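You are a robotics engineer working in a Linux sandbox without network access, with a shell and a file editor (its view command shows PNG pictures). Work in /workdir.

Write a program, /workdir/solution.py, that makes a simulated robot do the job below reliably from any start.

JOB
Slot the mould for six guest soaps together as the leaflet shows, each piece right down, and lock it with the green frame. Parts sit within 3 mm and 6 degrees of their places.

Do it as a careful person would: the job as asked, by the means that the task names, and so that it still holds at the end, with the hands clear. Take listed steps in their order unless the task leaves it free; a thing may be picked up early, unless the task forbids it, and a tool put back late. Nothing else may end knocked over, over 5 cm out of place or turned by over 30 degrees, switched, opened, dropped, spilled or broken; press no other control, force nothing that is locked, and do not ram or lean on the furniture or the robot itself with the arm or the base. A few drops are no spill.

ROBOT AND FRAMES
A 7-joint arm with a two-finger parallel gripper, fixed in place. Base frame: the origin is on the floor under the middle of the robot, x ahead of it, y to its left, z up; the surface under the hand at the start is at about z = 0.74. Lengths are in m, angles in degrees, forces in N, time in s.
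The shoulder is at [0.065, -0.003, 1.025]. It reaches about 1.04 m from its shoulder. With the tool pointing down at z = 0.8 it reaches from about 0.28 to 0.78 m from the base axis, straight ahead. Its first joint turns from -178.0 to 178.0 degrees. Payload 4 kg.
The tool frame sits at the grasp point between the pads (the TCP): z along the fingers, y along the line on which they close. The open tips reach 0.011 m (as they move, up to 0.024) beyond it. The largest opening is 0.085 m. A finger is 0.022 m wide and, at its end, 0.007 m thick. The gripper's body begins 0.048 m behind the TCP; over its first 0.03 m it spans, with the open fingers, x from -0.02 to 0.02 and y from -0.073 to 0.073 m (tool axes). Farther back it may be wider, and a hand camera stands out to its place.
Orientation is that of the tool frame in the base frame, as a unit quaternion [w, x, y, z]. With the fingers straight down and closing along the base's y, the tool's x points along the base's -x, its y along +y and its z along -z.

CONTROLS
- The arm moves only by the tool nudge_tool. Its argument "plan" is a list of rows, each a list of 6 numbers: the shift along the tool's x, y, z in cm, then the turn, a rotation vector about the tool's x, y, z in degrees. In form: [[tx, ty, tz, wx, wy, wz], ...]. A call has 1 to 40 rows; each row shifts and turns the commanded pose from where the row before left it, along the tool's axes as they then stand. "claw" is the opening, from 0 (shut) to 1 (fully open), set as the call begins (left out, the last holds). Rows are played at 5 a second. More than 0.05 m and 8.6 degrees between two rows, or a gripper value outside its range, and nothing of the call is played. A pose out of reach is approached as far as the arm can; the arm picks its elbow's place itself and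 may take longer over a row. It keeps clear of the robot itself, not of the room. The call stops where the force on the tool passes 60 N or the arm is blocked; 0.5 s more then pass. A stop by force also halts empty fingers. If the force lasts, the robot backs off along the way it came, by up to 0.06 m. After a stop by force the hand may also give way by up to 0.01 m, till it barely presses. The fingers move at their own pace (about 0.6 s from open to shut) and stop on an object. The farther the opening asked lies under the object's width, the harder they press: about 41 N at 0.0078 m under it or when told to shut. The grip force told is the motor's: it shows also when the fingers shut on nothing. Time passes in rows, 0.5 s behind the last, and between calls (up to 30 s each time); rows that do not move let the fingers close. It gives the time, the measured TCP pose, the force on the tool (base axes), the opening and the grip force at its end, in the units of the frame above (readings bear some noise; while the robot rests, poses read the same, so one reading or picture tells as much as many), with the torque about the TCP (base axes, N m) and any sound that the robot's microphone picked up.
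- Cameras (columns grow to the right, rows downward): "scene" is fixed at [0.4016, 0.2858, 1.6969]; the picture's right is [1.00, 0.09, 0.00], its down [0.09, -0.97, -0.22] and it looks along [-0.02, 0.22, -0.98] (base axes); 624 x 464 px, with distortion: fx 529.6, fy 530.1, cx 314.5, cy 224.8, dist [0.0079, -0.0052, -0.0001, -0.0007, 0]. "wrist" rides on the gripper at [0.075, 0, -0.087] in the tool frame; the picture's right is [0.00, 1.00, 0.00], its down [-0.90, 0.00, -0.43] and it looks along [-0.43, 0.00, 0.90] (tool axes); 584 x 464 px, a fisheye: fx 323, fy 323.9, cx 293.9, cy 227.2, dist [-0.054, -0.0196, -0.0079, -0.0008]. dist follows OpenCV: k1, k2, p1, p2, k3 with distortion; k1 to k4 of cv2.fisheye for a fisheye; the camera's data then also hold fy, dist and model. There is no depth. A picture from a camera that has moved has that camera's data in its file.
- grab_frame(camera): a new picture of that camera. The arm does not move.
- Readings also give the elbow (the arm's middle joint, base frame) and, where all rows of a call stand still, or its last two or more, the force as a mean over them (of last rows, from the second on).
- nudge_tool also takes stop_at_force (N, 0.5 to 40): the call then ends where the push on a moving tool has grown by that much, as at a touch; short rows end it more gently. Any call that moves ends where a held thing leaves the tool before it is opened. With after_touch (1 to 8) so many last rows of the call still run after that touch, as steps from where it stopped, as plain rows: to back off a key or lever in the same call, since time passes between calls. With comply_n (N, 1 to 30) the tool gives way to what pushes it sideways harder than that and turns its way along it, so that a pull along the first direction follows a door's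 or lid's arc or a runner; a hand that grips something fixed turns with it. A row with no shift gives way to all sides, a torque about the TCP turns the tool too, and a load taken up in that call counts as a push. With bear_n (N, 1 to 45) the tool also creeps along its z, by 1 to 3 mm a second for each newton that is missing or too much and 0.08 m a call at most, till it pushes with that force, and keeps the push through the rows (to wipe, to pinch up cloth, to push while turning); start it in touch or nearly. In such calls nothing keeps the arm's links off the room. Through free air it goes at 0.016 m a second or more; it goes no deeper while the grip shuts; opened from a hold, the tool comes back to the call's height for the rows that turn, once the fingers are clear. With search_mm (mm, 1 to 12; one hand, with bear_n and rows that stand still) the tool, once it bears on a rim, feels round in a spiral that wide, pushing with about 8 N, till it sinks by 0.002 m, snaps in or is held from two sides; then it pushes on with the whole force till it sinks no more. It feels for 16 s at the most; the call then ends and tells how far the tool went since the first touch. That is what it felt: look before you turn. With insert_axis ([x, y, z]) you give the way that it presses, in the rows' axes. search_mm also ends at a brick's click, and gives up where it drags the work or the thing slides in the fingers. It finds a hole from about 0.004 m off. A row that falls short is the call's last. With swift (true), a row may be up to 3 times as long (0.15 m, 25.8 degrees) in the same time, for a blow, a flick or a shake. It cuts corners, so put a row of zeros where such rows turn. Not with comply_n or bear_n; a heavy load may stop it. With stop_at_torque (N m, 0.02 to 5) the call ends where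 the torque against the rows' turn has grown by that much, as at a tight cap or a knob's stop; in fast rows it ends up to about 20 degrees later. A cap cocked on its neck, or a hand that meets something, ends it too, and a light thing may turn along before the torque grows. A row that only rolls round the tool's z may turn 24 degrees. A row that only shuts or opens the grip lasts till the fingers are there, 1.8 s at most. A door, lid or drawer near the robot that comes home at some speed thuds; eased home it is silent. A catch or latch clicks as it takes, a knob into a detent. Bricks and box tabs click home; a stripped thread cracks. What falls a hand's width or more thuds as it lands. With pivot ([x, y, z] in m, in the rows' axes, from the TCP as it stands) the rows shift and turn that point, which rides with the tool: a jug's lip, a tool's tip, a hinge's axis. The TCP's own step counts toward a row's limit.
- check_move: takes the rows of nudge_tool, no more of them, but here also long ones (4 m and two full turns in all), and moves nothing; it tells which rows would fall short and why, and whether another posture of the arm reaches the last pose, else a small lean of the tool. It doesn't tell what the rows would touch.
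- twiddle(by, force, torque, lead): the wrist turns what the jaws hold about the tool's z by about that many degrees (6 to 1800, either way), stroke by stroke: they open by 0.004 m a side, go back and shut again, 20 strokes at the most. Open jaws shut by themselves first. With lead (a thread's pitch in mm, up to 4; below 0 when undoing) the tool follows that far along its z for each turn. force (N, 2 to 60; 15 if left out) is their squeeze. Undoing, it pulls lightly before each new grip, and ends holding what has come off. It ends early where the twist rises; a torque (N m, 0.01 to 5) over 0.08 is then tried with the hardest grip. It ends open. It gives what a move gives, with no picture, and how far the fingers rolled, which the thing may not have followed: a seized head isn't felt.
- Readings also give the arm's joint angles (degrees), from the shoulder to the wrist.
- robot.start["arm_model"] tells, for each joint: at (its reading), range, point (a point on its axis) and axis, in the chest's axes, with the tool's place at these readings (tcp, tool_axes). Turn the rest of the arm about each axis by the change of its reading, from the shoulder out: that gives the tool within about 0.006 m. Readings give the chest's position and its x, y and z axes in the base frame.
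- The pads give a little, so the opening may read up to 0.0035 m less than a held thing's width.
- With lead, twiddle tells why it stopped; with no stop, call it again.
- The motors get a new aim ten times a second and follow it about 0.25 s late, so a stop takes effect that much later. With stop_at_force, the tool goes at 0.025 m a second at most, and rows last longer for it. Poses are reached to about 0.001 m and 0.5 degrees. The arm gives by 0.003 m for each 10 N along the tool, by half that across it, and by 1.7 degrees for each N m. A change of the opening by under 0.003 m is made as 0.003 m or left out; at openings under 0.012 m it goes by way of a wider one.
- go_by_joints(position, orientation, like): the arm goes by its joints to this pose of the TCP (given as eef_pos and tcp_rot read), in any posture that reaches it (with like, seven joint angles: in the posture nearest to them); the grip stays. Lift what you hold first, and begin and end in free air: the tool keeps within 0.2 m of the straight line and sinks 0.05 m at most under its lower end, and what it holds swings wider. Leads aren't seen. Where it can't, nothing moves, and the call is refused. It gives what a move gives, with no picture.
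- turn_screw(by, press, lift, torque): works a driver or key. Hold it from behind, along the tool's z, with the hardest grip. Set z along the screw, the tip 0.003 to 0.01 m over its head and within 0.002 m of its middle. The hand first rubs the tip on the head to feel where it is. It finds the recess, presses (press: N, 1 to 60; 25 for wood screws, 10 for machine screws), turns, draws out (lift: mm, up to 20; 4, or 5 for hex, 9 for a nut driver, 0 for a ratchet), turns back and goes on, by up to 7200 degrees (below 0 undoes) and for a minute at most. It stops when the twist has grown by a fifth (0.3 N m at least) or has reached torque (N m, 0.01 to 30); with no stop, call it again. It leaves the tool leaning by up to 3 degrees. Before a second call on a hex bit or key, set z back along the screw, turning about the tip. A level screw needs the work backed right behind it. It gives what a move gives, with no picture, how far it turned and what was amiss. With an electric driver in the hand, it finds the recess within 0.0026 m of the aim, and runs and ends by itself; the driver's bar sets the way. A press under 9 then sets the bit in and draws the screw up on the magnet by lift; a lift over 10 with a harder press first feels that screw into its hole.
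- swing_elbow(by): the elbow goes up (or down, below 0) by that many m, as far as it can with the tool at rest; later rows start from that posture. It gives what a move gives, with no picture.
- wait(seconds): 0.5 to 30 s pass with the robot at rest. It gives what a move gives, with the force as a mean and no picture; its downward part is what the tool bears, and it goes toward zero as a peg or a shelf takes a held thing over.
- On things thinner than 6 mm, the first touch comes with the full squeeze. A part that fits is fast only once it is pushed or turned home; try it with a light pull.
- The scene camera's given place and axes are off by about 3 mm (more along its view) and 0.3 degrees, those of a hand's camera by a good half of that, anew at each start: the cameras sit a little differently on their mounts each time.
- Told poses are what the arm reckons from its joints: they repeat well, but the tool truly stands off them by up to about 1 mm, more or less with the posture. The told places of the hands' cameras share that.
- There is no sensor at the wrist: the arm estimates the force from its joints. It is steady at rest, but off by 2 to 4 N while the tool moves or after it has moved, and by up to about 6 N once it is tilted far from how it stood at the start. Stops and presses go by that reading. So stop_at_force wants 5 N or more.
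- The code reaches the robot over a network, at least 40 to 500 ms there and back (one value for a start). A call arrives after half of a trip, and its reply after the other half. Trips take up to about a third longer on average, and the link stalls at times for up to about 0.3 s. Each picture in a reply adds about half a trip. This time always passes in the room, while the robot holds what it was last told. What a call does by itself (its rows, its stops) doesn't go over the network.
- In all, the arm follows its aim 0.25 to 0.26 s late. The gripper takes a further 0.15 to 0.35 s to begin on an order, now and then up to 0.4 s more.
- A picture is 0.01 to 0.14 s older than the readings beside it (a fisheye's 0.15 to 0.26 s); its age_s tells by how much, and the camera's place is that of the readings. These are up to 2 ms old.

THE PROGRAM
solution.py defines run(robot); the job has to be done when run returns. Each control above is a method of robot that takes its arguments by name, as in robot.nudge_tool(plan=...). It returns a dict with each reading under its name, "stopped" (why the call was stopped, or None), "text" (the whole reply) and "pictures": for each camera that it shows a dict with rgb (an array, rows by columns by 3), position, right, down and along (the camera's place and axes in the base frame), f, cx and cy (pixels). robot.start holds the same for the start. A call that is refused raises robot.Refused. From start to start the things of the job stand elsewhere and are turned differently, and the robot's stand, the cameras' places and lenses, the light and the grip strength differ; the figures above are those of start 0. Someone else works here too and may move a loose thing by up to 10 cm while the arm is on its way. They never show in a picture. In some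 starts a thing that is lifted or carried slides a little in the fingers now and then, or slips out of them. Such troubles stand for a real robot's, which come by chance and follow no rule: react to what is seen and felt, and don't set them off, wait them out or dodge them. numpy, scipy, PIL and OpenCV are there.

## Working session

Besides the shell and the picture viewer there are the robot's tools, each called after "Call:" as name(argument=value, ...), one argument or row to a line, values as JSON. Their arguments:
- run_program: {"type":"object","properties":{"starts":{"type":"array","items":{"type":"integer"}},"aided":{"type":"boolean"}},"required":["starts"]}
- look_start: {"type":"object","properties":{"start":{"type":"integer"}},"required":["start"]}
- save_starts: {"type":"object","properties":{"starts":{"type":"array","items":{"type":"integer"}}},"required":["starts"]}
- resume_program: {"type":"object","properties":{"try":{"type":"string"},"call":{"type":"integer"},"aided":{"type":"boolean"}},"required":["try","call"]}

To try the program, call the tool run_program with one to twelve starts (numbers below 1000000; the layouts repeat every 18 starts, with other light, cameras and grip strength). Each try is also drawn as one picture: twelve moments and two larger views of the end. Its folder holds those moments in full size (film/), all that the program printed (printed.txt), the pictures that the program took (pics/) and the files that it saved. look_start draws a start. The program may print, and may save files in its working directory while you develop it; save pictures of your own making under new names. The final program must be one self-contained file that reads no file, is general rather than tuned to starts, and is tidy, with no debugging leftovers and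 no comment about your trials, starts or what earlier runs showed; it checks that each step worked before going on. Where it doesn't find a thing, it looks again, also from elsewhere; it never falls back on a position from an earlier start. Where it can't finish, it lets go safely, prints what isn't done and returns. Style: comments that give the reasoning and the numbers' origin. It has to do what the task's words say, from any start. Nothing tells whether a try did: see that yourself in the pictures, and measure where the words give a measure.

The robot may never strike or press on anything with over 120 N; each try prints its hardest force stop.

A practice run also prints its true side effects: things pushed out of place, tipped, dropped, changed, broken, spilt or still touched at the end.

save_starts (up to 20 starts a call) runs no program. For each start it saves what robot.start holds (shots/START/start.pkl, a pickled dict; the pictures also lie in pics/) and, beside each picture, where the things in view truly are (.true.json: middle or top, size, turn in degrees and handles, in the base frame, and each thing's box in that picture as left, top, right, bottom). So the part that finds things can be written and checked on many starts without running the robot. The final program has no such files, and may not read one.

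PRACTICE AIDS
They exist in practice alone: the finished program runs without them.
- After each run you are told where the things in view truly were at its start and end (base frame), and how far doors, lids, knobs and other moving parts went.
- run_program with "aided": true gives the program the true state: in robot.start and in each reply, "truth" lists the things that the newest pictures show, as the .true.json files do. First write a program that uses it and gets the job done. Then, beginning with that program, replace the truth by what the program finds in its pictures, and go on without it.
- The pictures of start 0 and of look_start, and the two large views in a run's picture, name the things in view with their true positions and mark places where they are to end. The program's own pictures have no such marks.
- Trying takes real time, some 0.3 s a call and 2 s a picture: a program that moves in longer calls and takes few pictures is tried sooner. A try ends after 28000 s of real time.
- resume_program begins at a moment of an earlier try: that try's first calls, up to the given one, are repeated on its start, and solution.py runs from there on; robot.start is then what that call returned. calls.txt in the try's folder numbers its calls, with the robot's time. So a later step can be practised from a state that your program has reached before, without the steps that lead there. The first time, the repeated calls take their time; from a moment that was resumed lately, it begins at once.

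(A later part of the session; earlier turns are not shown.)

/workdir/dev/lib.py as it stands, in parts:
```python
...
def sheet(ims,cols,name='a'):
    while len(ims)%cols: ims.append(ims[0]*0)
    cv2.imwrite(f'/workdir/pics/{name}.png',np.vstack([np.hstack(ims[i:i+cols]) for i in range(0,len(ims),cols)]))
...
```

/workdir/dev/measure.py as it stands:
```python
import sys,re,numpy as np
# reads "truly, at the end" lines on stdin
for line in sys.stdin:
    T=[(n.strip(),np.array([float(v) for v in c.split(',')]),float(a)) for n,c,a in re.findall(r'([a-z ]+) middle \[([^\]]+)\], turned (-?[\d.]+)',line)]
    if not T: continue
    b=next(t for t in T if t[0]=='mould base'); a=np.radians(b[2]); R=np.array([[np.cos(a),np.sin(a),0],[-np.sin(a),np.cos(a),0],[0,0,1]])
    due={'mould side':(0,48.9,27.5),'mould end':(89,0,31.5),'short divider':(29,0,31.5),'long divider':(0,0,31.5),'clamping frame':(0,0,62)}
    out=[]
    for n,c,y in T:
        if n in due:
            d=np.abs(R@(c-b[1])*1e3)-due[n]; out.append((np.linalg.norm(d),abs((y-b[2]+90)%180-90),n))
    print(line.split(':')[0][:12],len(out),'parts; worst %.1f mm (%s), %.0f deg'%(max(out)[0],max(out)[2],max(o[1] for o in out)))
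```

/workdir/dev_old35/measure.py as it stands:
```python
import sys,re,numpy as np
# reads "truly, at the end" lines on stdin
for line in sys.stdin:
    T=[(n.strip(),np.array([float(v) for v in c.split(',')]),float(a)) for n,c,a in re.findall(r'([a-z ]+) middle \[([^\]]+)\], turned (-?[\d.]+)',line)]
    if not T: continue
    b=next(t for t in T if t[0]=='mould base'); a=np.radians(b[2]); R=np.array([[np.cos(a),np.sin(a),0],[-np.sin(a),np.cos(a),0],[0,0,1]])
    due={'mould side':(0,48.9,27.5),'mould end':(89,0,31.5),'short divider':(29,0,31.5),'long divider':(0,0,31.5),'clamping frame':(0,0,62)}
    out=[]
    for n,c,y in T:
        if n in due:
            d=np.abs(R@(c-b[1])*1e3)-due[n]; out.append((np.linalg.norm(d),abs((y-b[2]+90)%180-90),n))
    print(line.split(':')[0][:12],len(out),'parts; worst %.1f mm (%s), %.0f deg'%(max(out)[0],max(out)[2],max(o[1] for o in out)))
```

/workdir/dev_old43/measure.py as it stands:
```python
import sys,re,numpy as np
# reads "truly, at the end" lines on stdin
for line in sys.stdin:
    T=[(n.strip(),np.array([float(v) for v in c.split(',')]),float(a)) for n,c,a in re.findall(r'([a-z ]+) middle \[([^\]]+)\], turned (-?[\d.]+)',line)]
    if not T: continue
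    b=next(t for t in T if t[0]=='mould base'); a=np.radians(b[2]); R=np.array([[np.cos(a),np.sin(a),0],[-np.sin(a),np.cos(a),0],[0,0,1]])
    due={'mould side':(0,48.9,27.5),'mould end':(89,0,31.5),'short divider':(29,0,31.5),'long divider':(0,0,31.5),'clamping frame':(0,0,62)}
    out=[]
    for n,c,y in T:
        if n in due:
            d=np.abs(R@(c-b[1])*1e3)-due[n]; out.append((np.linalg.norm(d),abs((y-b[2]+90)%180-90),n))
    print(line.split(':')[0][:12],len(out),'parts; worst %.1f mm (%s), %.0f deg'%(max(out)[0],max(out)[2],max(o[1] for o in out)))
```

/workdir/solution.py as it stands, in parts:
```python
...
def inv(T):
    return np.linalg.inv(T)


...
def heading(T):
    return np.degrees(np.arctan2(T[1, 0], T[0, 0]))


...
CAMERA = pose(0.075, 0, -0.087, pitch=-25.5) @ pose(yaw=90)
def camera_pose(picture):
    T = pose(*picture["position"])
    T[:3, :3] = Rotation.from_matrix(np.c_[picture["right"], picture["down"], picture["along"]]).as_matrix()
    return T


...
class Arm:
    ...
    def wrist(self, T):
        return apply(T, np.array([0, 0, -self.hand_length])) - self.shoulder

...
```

View /workdir/pics/a.png

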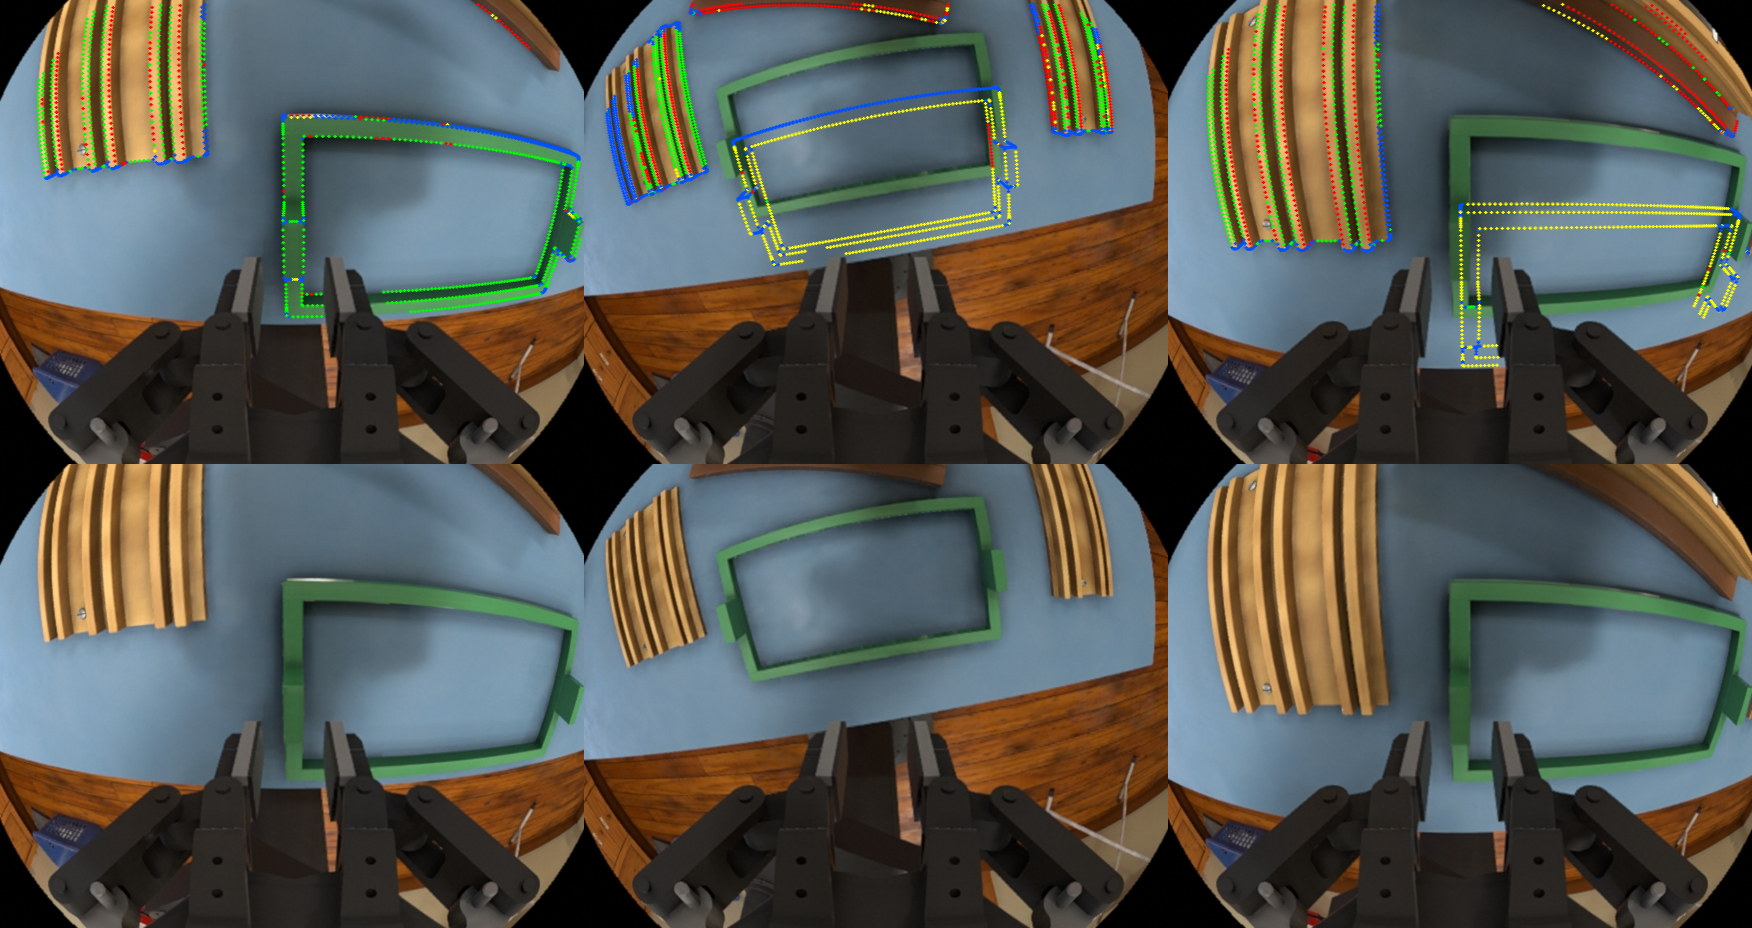

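Call:
run_program(
  starts=[1016,1026,1027,1028],
)

```text
start 1016: the program ran to its end; ended at 554 s after 401 calls; force stops 0; side effects: none; picture: runs/045_start1016/film.png
truly, at the start (base frame, m): mould base middle [0.507, 0.486, 0.748], turned -130.0 degrees; mould side middle [0.218, 0.616, 0.773], turned -135.0 degrees; mould side middle [0.249, 0.585, 0.773], turned -135.0 degrees; mould end middle [0.485, 0.263, 0.769], turned -45.0 degrees; mould end middle [0.571, 0.35, 0.769], turned -45.0 degrees; short divider middle [0.518, 0.231, 0.769], turned -45.0 degrees; short divider middle [0.604, 0.317, 0.769], turned -45.0 degrees; long divider middle [0.282, 0.552, 0.77], turned 45.0 degrees; clamping frame middle [0.333, 0.357, 0.757], turned -38.0 degrees
truly, at the end (base frame, m): mould base middle [0.479, 0.458, 0.748], turned -129.0 degrees; mould side middle [0.517, 0.428, 0.775], turned 51.0 degrees; mould side middle [0.441, 0.49, 0.775], turned -129.0 degrees; mould end middle [0.422, 0.39, 0.779], turned 51.0 degrees; mould end middle [0.535, 0.528, 0.779], turned 51.0 degrees; short divider middle [0.497, 0.482, 0.779], turned 51.0 degrees; short divider middle [0.461, 0.437, 0.779], turned 51.0 degrees; long divider middle [0.479, 0.46, 0.779], turned 51.0 degrees; clamping frame middle [0.478, 0.459, 0.81], turned 51.0 degrees; leaflet middle [0.658, 0.679, 0.873], turned -45.0 degrees
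The end has slid by 11 mm in the fingers.
The mould is together and locked.

start 1026: the program ran to its end; ended at 534 s after 313 calls; force stops 0; side effects: none; picture: runs/045_start1026/film.png
truly, at the start (base frame, m): mould base middle [0.506, 0.533, 0.748], turned -31.0 degrees; mould side middle [0.253, 0.652, 0.773], turned -135.0 degrees; mould side middle [0.284, 0.621, 0.773], turned -135.0 degrees; mould end middle [0.52, 0.299, 0.769], turned -45.0 degrees; mould end middle [0.607, 0.385, 0.769], turned -45.0 degrees; short divider middle [0.553, 0.266, 0.769], turned -45.0 degrees; short divider middle [0.639, 0.352, 0.769], turned -45.0 degrees; long divider middle [0.317, 0.588, 0.77], turned 45.0 degrees; clamping frame middle [0.383, 0.394, 0.757], turned -42.0 degrees
truly, at the end (base frame, m): mould base middle [0.491, 0.513, 0.748], turned -31.0 degrees; mould side middle [0.516, 0.555, 0.775], turned 149.0 degrees; mould side middle [0.465, 0.471, 0.775], turned -31.0 degrees; mould end middle [0.567, 0.468, 0.779], turned -31.0 degrees; mould end middle [0.415, 0.56, 0.779], turned -31.0 degrees; short divider middle [0.466, 0.529, 0.779], turned -31.0 degrees; short divider middle [0.516, 0.499, 0.779], turned -31.0 degrees; long divider middle [0.491, 0.513, 0.779], turned -31.0 degrees; clamping frame middle [0.491, 0.513, 0.81], turned -31.0 degrees; leaflet middle [0.7, 0.679, 0.873], turned -54.0 degrees
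The mould is together and locked.

start 1027: the program ran to its end; ended at 468 s after 322 calls; force stops 0; side effects: none; picture: runs/045_start1027/film.png
truly, at the start (base frame, m): mould base middle [0.56, 0.492, 0.748], turned -39.0 degrees; mould side middle [0.289, 0.616, 0.773], turned -135.0 degrees; mould side middle [0.32, 0.585, 0.773], turned -135.0 degrees; mould end middle [0.556, 0.263, 0.769], turned -45.0 degrees; mould end middle [0.642, 0.35, 0.769], turned -45.0 degrees; short divider middle [0.588, 0.231, 0.769], turned -45.0 degrees; short divider middle [0.674, 0.317, 0.769], turned -45.0 degrees; long divider middle [0.353, 0.552, 0.77], turned 45.0 degrees; clamping frame middle [0.395, 0.375, 0.757], turned -55.0 degrees
truly, at the end (base frame, m): mould base middle [0.536, 0.466, 0.748], turned -40.0 degrees; mould side middle [0.567, 0.504, 0.775], turned 140.0 degrees; mould side middle [0.504, 0.428, 0.775], turned -40.0 degrees; mould end middle [0.468, 0.523, 0.779], turned -40.0 degrees; mould end middle [0.605, 0.409, 0.779], turned -40.0 degrees; short divider middle [0.514, 0.485, 0.779], turned -40.0 degrees; short divider middle [0.559, 0.448, 0.779], turned -40.0 degrees; long divider middle [0.536, 0.466, 0.78], turned -40.0 degrees; clamping frame middle [0.536, 0.466, 0.81], turned -40.0 degrees; leaflet middle [0.686, 0.66, 0.873], turned -49.0 degrees
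The mould is together and locked.

start 1028: the program ran to its end; ended at 500 s after 302 calls; force stops 0; side effects: none; picture: runs/045_start1028/film.png
truly, at the start (base frame, m): mould base middle [0.395, 0.421, 0.748], turned -57.0 degrees; mould side middle [0.147, 0.546, 0.773], turned -135.0 degrees; mould side middle [0.178, 0.514, 0.773], turned -135.0 degrees; mould end middle [0.414, 0.192, 0.769], turned -45.0 degrees; mould end middle [0.501, 0.279, 0.769], turned -45.0 degrees; short divider middle [0.447, 0.16, 0.769], turned -45.0 degrees; short divider middle [0.533, 0.246, 0.769], turned -45.0 degrees; long divider middle [0.211, 0.482, 0.77], turned 45.0 degrees; clamping frame middle [0.265, 0.27, 0.757], turned -38.0 degrees; leaflet middle [0.637, 0.516, 0.873], turned -49.0 degrees
truly, at the end (base frame, m): mould base middle [0.397, 0.421, 0.748], turned -57.0 degrees; mould side middle [0.356, 0.395, 0.775], turned -57.0 degrees; mould side middle [0.438, 0.448, 0.775], turned 123.0 degrees; mould end middle [0.349, 0.496, 0.779], turned -57.0 degrees; mould end middle [0.445, 0.346, 0.779], turned -57.0 degrees; short divider middle [0.382, 0.446, 0.779], turned -57.0 degrees; short divider middle [0.413, 0.397, 0.779], turned -57.0 degrees; long divider middle [0.397, 0.421, 0.779], turned -57.0 degrees; clamping frame middle [0.397, 0.421, 0.81], turned -57.0 degrees; leaflet middle [0.637, 0.516, 0.873], turned -49.0 degrees; scrap tray middle [0.092, 0.7, 0.751], turned -45.0 degrees
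The mould is together and locked.
```

View /workdir/runs/045_start1016/film.png

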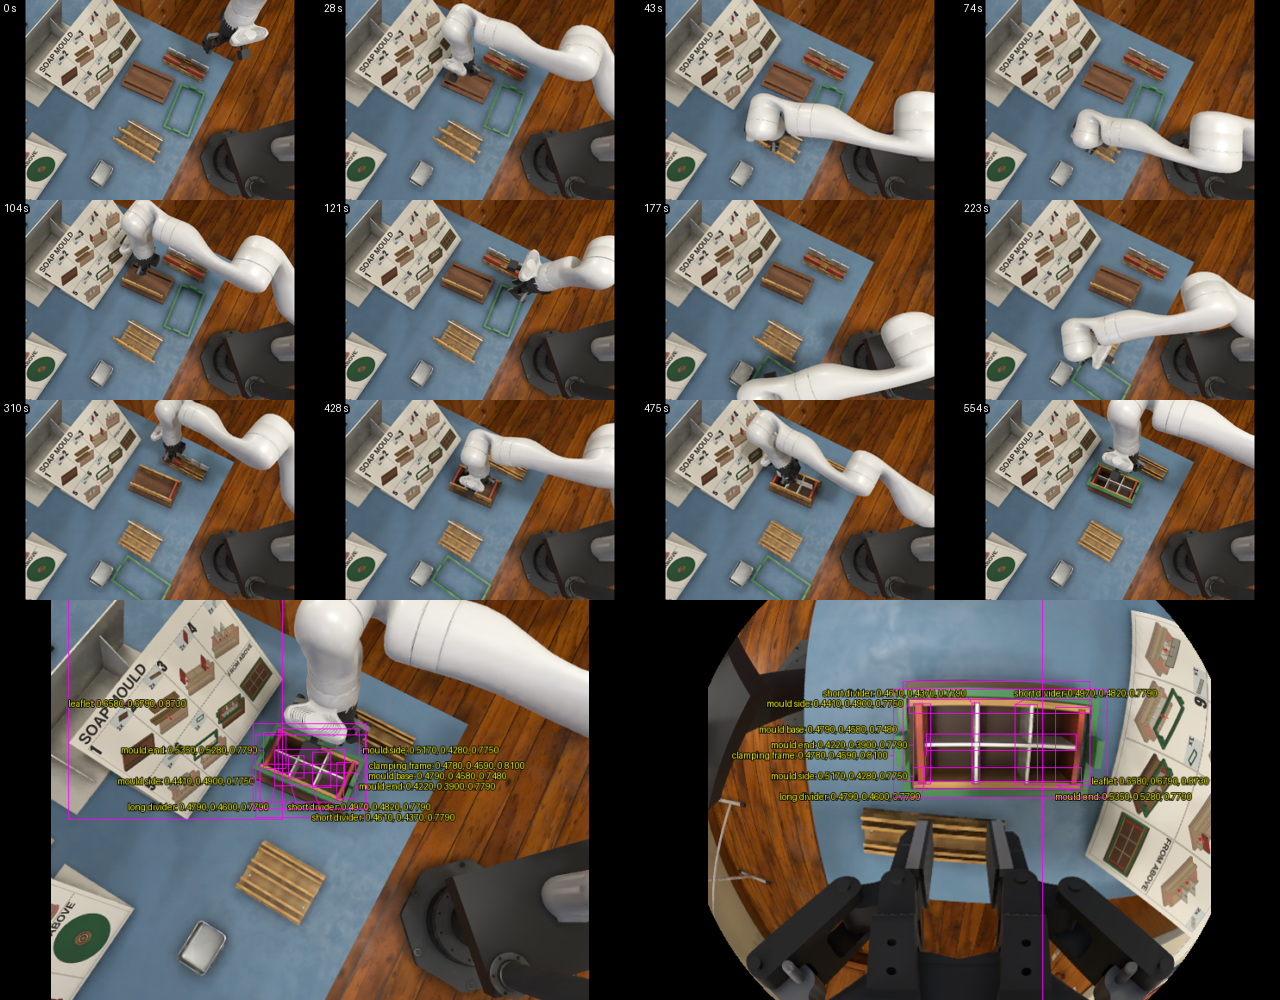

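View /workdir/runs/045_start1026/film.png

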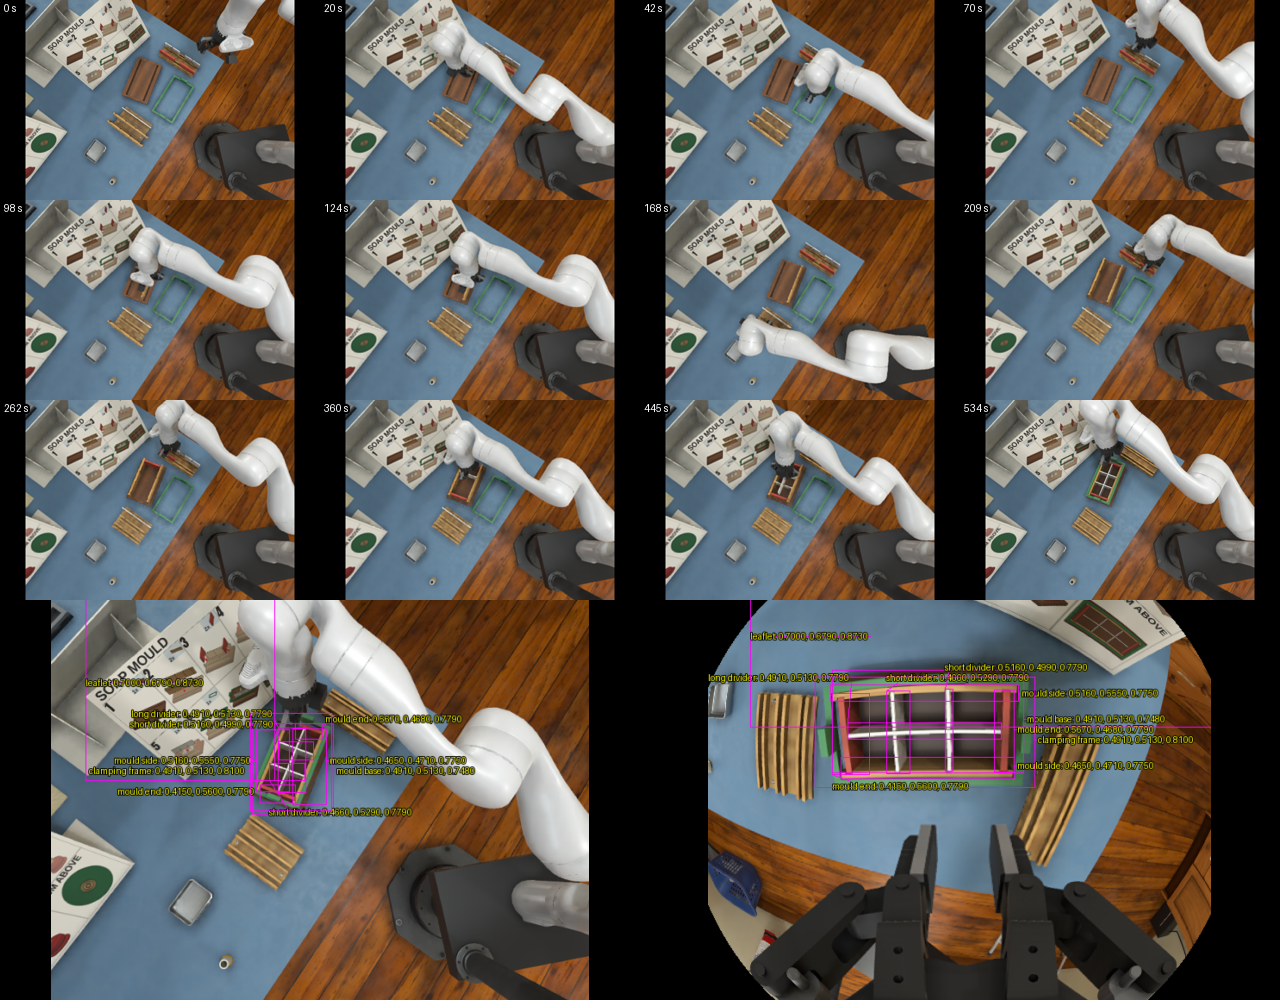

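View /workdir/runs/045_start1027/film.png

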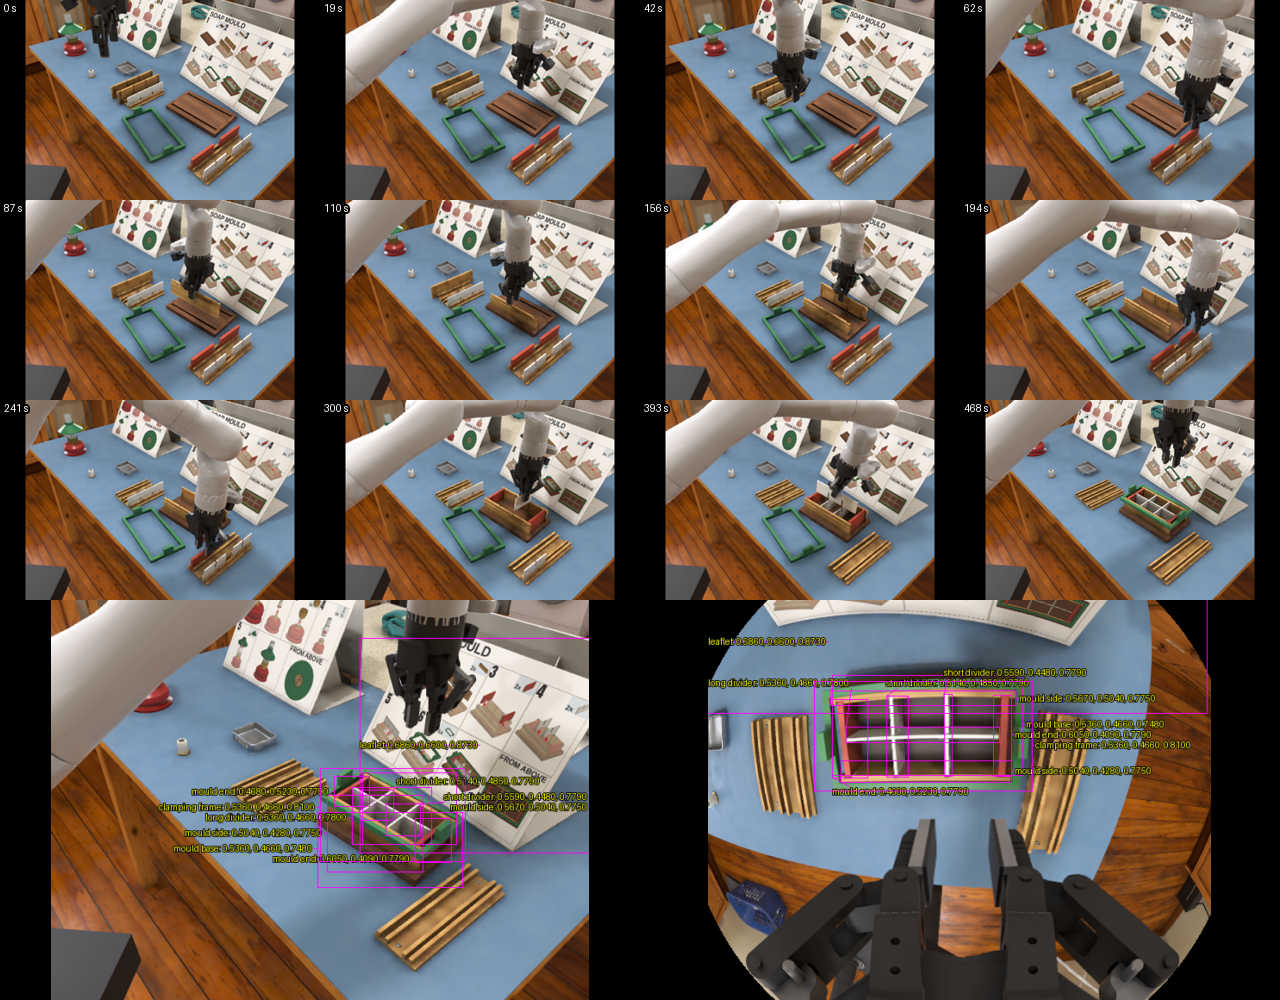

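View /workdir/runs/045_start1028/film.png

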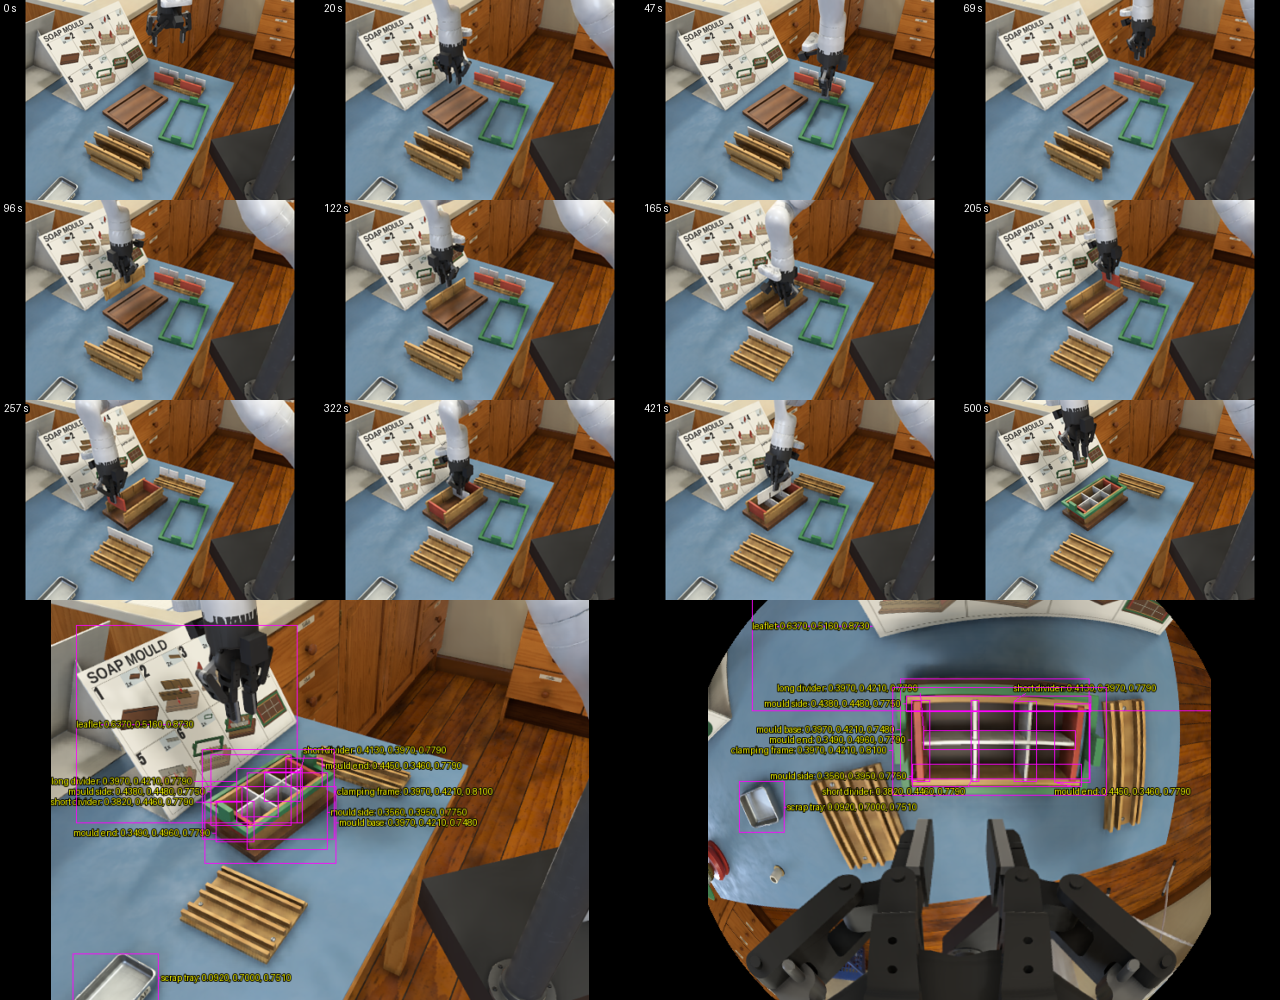

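```bash
cd /workdir; md5sum solution.py /tmp/solution_final4.py; cat > /tmp/m45.txt <<'E'
1016: mould base middle [0.479, 0.458, 0.748], turned -129.0 degrees; mould side middle [0.517, 0.428, 0.775], turned 51.0 degrees; mould side middle [0.441, 0.49, 0.775], turned -129.0 degrees; mould end middle [0.422, 0.39, 0.779], turned 51.0 degrees; mould end middle [0.535, 0.528, 0.779], turned 51.0 degrees; short divider middle [0.497, 0.482, 0.779], turned 51.0 degrees; short divider middle [0.461, 0.437, 0.779], turned 51.0 degrees; long divider middle [0.479, 0.46, 0.779], turned 51.0 degrees; clamping frame middle [0.478, 0.459, 0.81], turned 51.0 degrees
1026: mould base middle [0.491, 0.513, 0.748], turned -31.0 degrees; mould side middle [0.516, 0.555, 0.775], turned 149.0 degrees; mould side middle [0.465, 0.471, 0.775], turned -31.0 degrees; mould end middle [0.567, 0.468, 0.779], turned -31.0 degrees; mould end middle [0.415, 0.56, 0.779], turned -31.0 degrees; short divider middle [0.466, 0.529, 0.779], turned -31.0 degrees; short divider middle [0.516, 0.499, 0.779], turned -31.0 degrees; long divider middle [0.491, 0.513, 0.779], turned -31.0 degrees; clamping frame middle [0.491, 0.513, 0.81], turned -31.0 degrees
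1027: mould base middle [0.536, 0.466, 0.748], turned -40.0 degrees; mould side middle [0.567, 0.504, 0.775], turned 140.0 degrees; mould side middle [0.504, 0.428, 0.775], turned -40.0 degrees; mould end middle [0.468, 0.523, 0.779], turned -40.0 degrees; mould end middle [0.605, 0.409, 0.779], turned -40.0 degrees; short divider middle [0.514, 0.485, 0.779], turned -40.0 degrees; short divider middle [0.559, 0.448, 0.779], turned -40.0 degrees; long divider middle [0.536, 0.466, 0.78], turned -40.0 degrees; clamping frame middle [0.536, 0.466, 0.81], turned -40.0 degrees
1028: mould base middle [0.397, 0.421, 0.748], turned -57.0 degrees; mould side middle [0.356, 0.395, 0.775], turned -57.0 degrees; mould side middle [0.438, 0.448, 0.775], turned 123.0 degrees; mould end middle [0.349, 0.496, 0.779], turned -57.0 degrees; mould end middle [0.445, 0.346, 0.779], turned -57.0 degrees; short divider middle [0.382, 0.446, 0.779], turned -57.0 degrees; short divider middle [0.413, 0.397, 0.779], turned -57.0 degrees; long divider middle [0.397, 0.421, 0.779], turned -57.0 degrees; clamping frame middle [0.397, 0.421, 0.81], turned -57.0 degrees
E
python3 dev/measure.py < /tmp/m45.txt
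```

```text
c1b12c790cbe36660676122271f8e49a  solution.py
c1b12c790cbe36660676122271f8e49a  /tmp/solution_final4.py
1016 8 parts; worst 2.1 mm (long divider), 0 deg
1026 8 parts; worst 1.3 mm (mould end), 0 deg
1027 8 parts; worst 1.1 mm (short divider), 0 deg
1028 8 parts; worst 1.2 mm (short divider), 0 deg
```

```bash
cd /tmp/scratch; python3 - <<'E'
exec(open('/workdir/dev/lib.py').read())
run='045_start1016'; L=[]
for f in sorted(glob.glob(f'/workdir/runs/{run}/pics/*wrist.json')):
    n=int(os.path.basename(f)[:3]); d=json.load(open(f)); T=camera_pose(d)@inv(CAMERA)
    if T[0,3]<.2: print(n,(T[:3,3]*1e3).round(1),round(heading(T),1)); L.append(f[:-4]+'png')
sheet([cv2.imread(f) for f in L[:6]],3)
E
sed -n 1505,1556p /workdir/solution.py
```

```text
98 [ 136.4  442.1 1020.5] 80.0
125 [166.8 689.8 817.4] 132.3
133 [ 85.4 620.4 910.6] -2.6
136 [ 86.  619.6 910.5] 87.3
140 [ 86.7 619.4 910.1] 177.6
402 [  7.1 547.6 818. ] 132.3
            if len(found) == 12:
                break
        return [place for _, place in sorted(found, key=lambda f: f[0])]

    def accounted_for(self, view, grid):
        """Which nodes of a grid a picture shows as bare table or as known things. It counts only where it
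        looks down within 35 degrees of plumb; more aslant, it would see under the rims of things."""
        eye = self.scene.camera(view)[:3, 3]
        steep = np.linalg.norm(grid - eye[:2], axis=2) < np.tan(35 * DEG) * (eye[2] - TABLE_Z)
        rays, known = np.c_[grid[steep], np.full(steep.sum(), TABLE_Z)] - eye, np.uint8(steep)
        known[steep] = np.any([body.shape.hit(body.world(), eye, rays) < 1 for body in self.scene.bodies], axis=0)
        return cv2.dilate(known, np.ones((7, 7))) | steep & (self.scene.chart(view, grid, BLUE, TABLE_Z) > 0.5)

    def clearances(self):
        """A grid on the table, and for each node how many mm it is from any unknown thing."""
        grid, views = plan_grid(self.base.local[:2, 3]), list(self.survey())
        # The fixed camera may look too much aslant, and the survey's other pictures end short of the mould.
        self.arm.travel(self.overhead(self.base.local, 0.28))
        views.append(self.arm.look())
        bare = cv2.medianBlur(np.max([self.accounted_for(view, grid) for view in views], axis=0), 3)
        # The table's edge needs no berth: a strip of 21 mm beyond it counts as bare.
        outline = max(cv2.findContours(bare, cv2.RETR_EXTERNAL, cv2.CHAIN_APPROX_SIMPLE)[0], key=cv2.contourArea)
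        beyond = cv2.dilate(1 - cv2.fillConvexPoly(0 * bare, cv2.convexHull(outline), 1), np.ones((3, 3)))
        bare = np.where(beyond, cv2.distanceTransform(beyond, cv2.DIST_L2, 5) * CELL < 0.024, bare)
        # Nothing is known outside the grid.
        bare[[0, -1]] = bare[:, [0, -1]] = 0
        return grid, np.uint8(np.minimum(cv2.distanceTransform(bare, cv2.DIST_L2, 5) * CELL / MM, 99))

    def bare_places(self, piece, stances, table, avoid=()):
        """Places on the bare table for a piece in one of these stances: roomy ones near its home first."""
        shape, home, grid, clearances, options = piece.shape, self.homes[piece], table[0], table[1].copy(), []
        # A plate needs room for the fingers at its edges.
        berth = 0.01 if shape is FRAME else 0.025
        for other in self.others(piece) + list(avoid):
            box = np.array(list(product(*zip(other.shape.low - berth, other.shape.high + berth))))
            nodes = np.rint((apply(other.world(), box)[:, :2] - grid[0, 0]) / CELL)
            cv2.fillConvexPoly(clearances, cv2.convexHull(np.int32(nodes)), 0)
        for stance, turn in product(stances, range(-180, 180, 10)):
            turned = pose(z=TABLE_Z, yaw=heading(home) + turn) @ stance
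            room = cv2.erode(clearances, np.uint8(stencil([apply(turned, shape.points)[:, :2]])))[::2, ::2]
            # The map errs by about 5 mm; from 18 mm on, more room is no better.
            spots, lack = grid[::2, ::2][room > 5], 18 - np.minimum(room[room > 5], 18)
            costs = np.linalg.norm(spots - home[:2, 3], axis=1) + abs(turn) * 0.5 * MM + lack * 0.05
            # The best in each 4 cm square will do: where the arm fails, it would fail next to it too.
            order = np.argsort(costs)
            firsts = np.unique(spots[order] // 0.04, axis=0, return_index=True)[1]
            options += [(costs[n], spots[n], turned) for n in order[firsts]]
        options.sort(key=lambda o: o[0])
        return (pose(*spot) @ turned for _, spot, turned in options if self.easily_reached(spot))

    def routes(self, piece, avoid, misses):
        """Lots of grasps on a stray, each with the places to which they should take it, the best first.
```

View /workdir/pics/a.png

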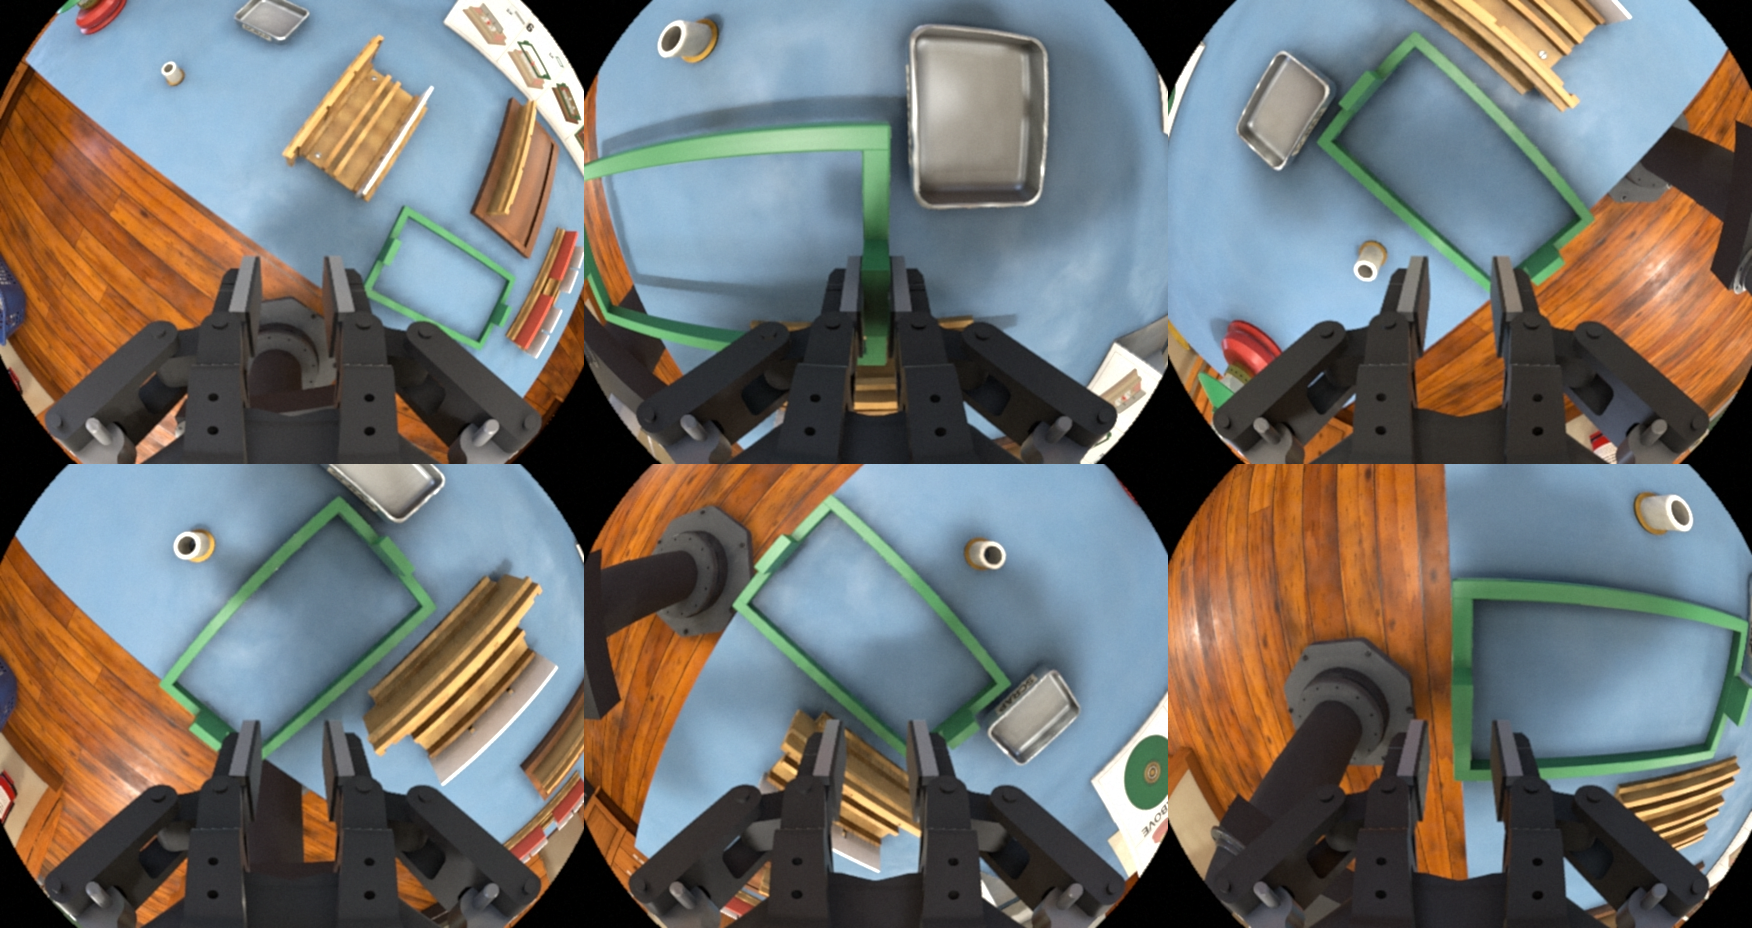

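Call:
run_program(
  starts=[1029,1035,1036,1038],
)

```text
start 1029: the program ran to its end; ended at 399 s after 307 calls; force stops 0; side effects: none; picture: runs/046_start1029/film.png
truly, at the start (base frame, m): mould base middle [0.59, 0.399, 0.748], turned 161.0 degrees; mould side middle [0.324, 0.51, 0.773], turned -135.0 degrees; mould side middle [0.355, 0.479, 0.773], turned -135.0 degrees; mould end middle [0.591, 0.157, 0.769], turned -45.0 degrees; mould end middle [0.677, 0.244, 0.769], turned -45.0 degrees; short divider middle [0.624, 0.125, 0.769], turned -45.0 degrees; short divider middle [0.71, 0.211, 0.769], turned -45.0 degrees; long divider middle [0.388, 0.446, 0.77], turned 45.0 degrees; clamping frame middle [0.439, 0.274, 0.757], turned -47.0 degrees; new wick middle [0.12, 0.601, 0.756], turned -45.0 degrees; scrap tray middle [0.268, 0.665, 0.751], turned -45.0 degrees
truly, at the end (base frame, m): mould base middle [0.59, 0.4, 0.748], turned 161.0 degrees; mould side middle [0.575, 0.353, 0.775], turned -19.0 degrees; mould side middle [0.606, 0.446, 0.775], turned 161.0 degrees; mould end middle [0.675, 0.371, 0.779], turned -19.0 degrees; mould end middle [0.506, 0.428, 0.779], turned -19.0 degrees; short divider middle [0.618, 0.39, 0.779], turned -19.0 degrees; short divider middle [0.563, 0.409, 0.779], turned -19.0 degrees; long divider middle [0.59, 0.4, 0.779], turned 161.0 degrees; clamping frame middle [0.591, 0.4, 0.81], turned -19.0 degrees; leaflet middle [0.814, 0.534, 0.873], turned -44.0 degrees
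The side has slid by 3 mm in the fingers.
The end has slid by 4 mm in the fingers.
The mould is together and locked.

start 1035: the program ran to its end; ended at 520 s after 326 calls; force stops 0; side effects: none; picture: runs/046_start1035/film.png
truly, at the start (base frame, m): mould base middle [0.519, 0.385, 0.748], turned -66.0 degrees; mould side middle [0.253, 0.51, 0.773], turned -135.0 degrees; mould side middle [0.284, 0.479, 0.773], turned -135.0 degrees; mould end middle [0.52, 0.157, 0.769], turned -45.0 degrees; mould end middle [0.607, 0.243, 0.769], turned -45.0 degrees; short divider middle [0.553, 0.125, 0.769], turned -45.0 degrees; short divider middle [0.639, 0.211, 0.769], turned -45.0 degrees; long divider middle [0.317, 0.446, 0.77], turned 45.0 degrees; clamping frame middle [0.377, 0.272, 0.757], turned -45.0 degrees; scrap tray middle [0.198, 0.665, 0.751], turned -45.0 degrees; new wick middle [0.049, 0.601, 0.756], turned -45.0 degrees; leaflet middle [0.592, 0.638, 0.873], turned -45.0 degrees
truly, at the end (base frame, m): mould base middle [0.519, 0.385, 0.748], turned -67.0 degrees; mould side middle [0.474, 0.365, 0.775], turned -67.0 degrees; mould side middle [0.565, 0.404, 0.775], turned 113.0 degrees; mould end middle [0.484, 0.467, 0.779], turned -67.0 degrees; mould end middle [0.554, 0.303, 0.779], turned -67.0 degrees; short divider middle [0.508, 0.412, 0.779], turned -67.0 degrees; short divider middle [0.531, 0.358, 0.779], turned -67.0 degrees; long divider middle [0.52, 0.385, 0.779], turned 114.0 degrees; clamping frame middle [0.519, 0.385, 0.81], turned -67.0 degrees; leaflet middle [0.592, 0.638, 0.873], turned -45.0 degrees
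The side has slid by 7 mm in the fingers.
The end has slid by 15 mm in the fingers.
The mould is together and locked.

start 1036: the program ran to its end; ended at 522 s after 331 calls; force stops 0; side effects: none; picture: runs/046_start1036/film.png
truly, at the start (base frame, m): mould base middle [0.533, 0.543, 0.748], turned -32.0 degrees; mould side middle [0.253, 0.652, 0.773], turned -135.0 degrees; mould side middle [0.284, 0.621, 0.773], turned -135.0 degrees; mould end middle [0.52, 0.299, 0.769], turned -45.0 degrees; mould end middle [0.607, 0.385, 0.769], turned -45.0 degrees; short divider middle [0.553, 0.266, 0.769], turned -45.0 degrees; short divider middle [0.639, 0.352, 0.769], turned -45.0 degrees; long divider middle [0.317, 0.588, 0.77], turned 45.0 degrees; clamping frame middle [0.369, 0.424, 0.757], turned -37.0 degrees
truly, at the end (base frame, m): mould base middle [0.499, 0.504, 0.748], turned -33.0 degrees; mould side middle [0.526, 0.545, 0.775], turned 147.0 degrees; mould side middle [0.473, 0.462, 0.775], turned -33.0 degrees; mould end middle [0.575, 0.456, 0.779], turned -33.0 degrees; mould end middle [0.425, 0.552, 0.779], turned -33.0 degrees; short divider middle [0.475, 0.52, 0.779], turned -33.0 degrees; short divider middle [0.524, 0.488, 0.779], turned -33.0 degrees; long divider middle [0.5, 0.504, 0.779], turned -33.0 degrees; clamping frame middle [0.5, 0.503, 0.81], turned -33.0 degrees; leaflet middle [0.696, 0.73, 0.873], turned -46.0 degrees
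The mould is together and locked.

start 1038: the program ran to its end; ended at 531 s after 370 calls; force stops 0; side effects: none; picture: runs/046_start1038/film.png
truly, at the start (base frame, m): mould base middle [0.591, 0.466, 0.748], turned -144.0 degrees; mould side middle [0.359, 0.546, 0.773], turned -135.0 degrees; mould side middle [0.39, 0.515, 0.773], turned -135.0 degrees; mould end middle [0.626, 0.193, 0.769], turned -45.0 degrees; mould end middle [0.713, 0.279, 0.769], turned -45.0 degrees; short divider middle [0.659, 0.16, 0.769], turned -45.0 degrees; short divider middle [0.745, 0.246, 0.769], turned -45.0 degrees; long divider middle [0.423, 0.482, 0.77], turned 45.0 degrees; clamping frame middle [0.482, 0.27, 0.757], turned -42.0 degrees
truly, at the end (base frame, m): mould base middle [0.526, 0.412, 0.748], turned -144.0 degrees; mould side middle [0.555, 0.372, 0.775], turned 36.0 degrees; mould side middle [0.497, 0.451, 0.775], turned -144.0 degrees; mould end middle [0.454, 0.359, 0.779], turned 36.0 degrees; mould end middle [0.598, 0.465, 0.779], turned 36.0 degrees; short divider middle [0.503, 0.395, 0.779], turned 36.0 degrees; short divider middle [0.549, 0.429, 0.779], turned 36.0 degrees; long divider middle [0.526, 0.412, 0.78], turned 37.0 degrees; clamping frame middle [0.526, 0.412, 0.81], turned -144.0 degrees; leaflet middle [0.73, 0.69, 0.873], turned -45.0 degrees; scrap tray middle [0.304, 0.7, 0.751], turned -45.0 degrees
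The mould is together and locked.
```

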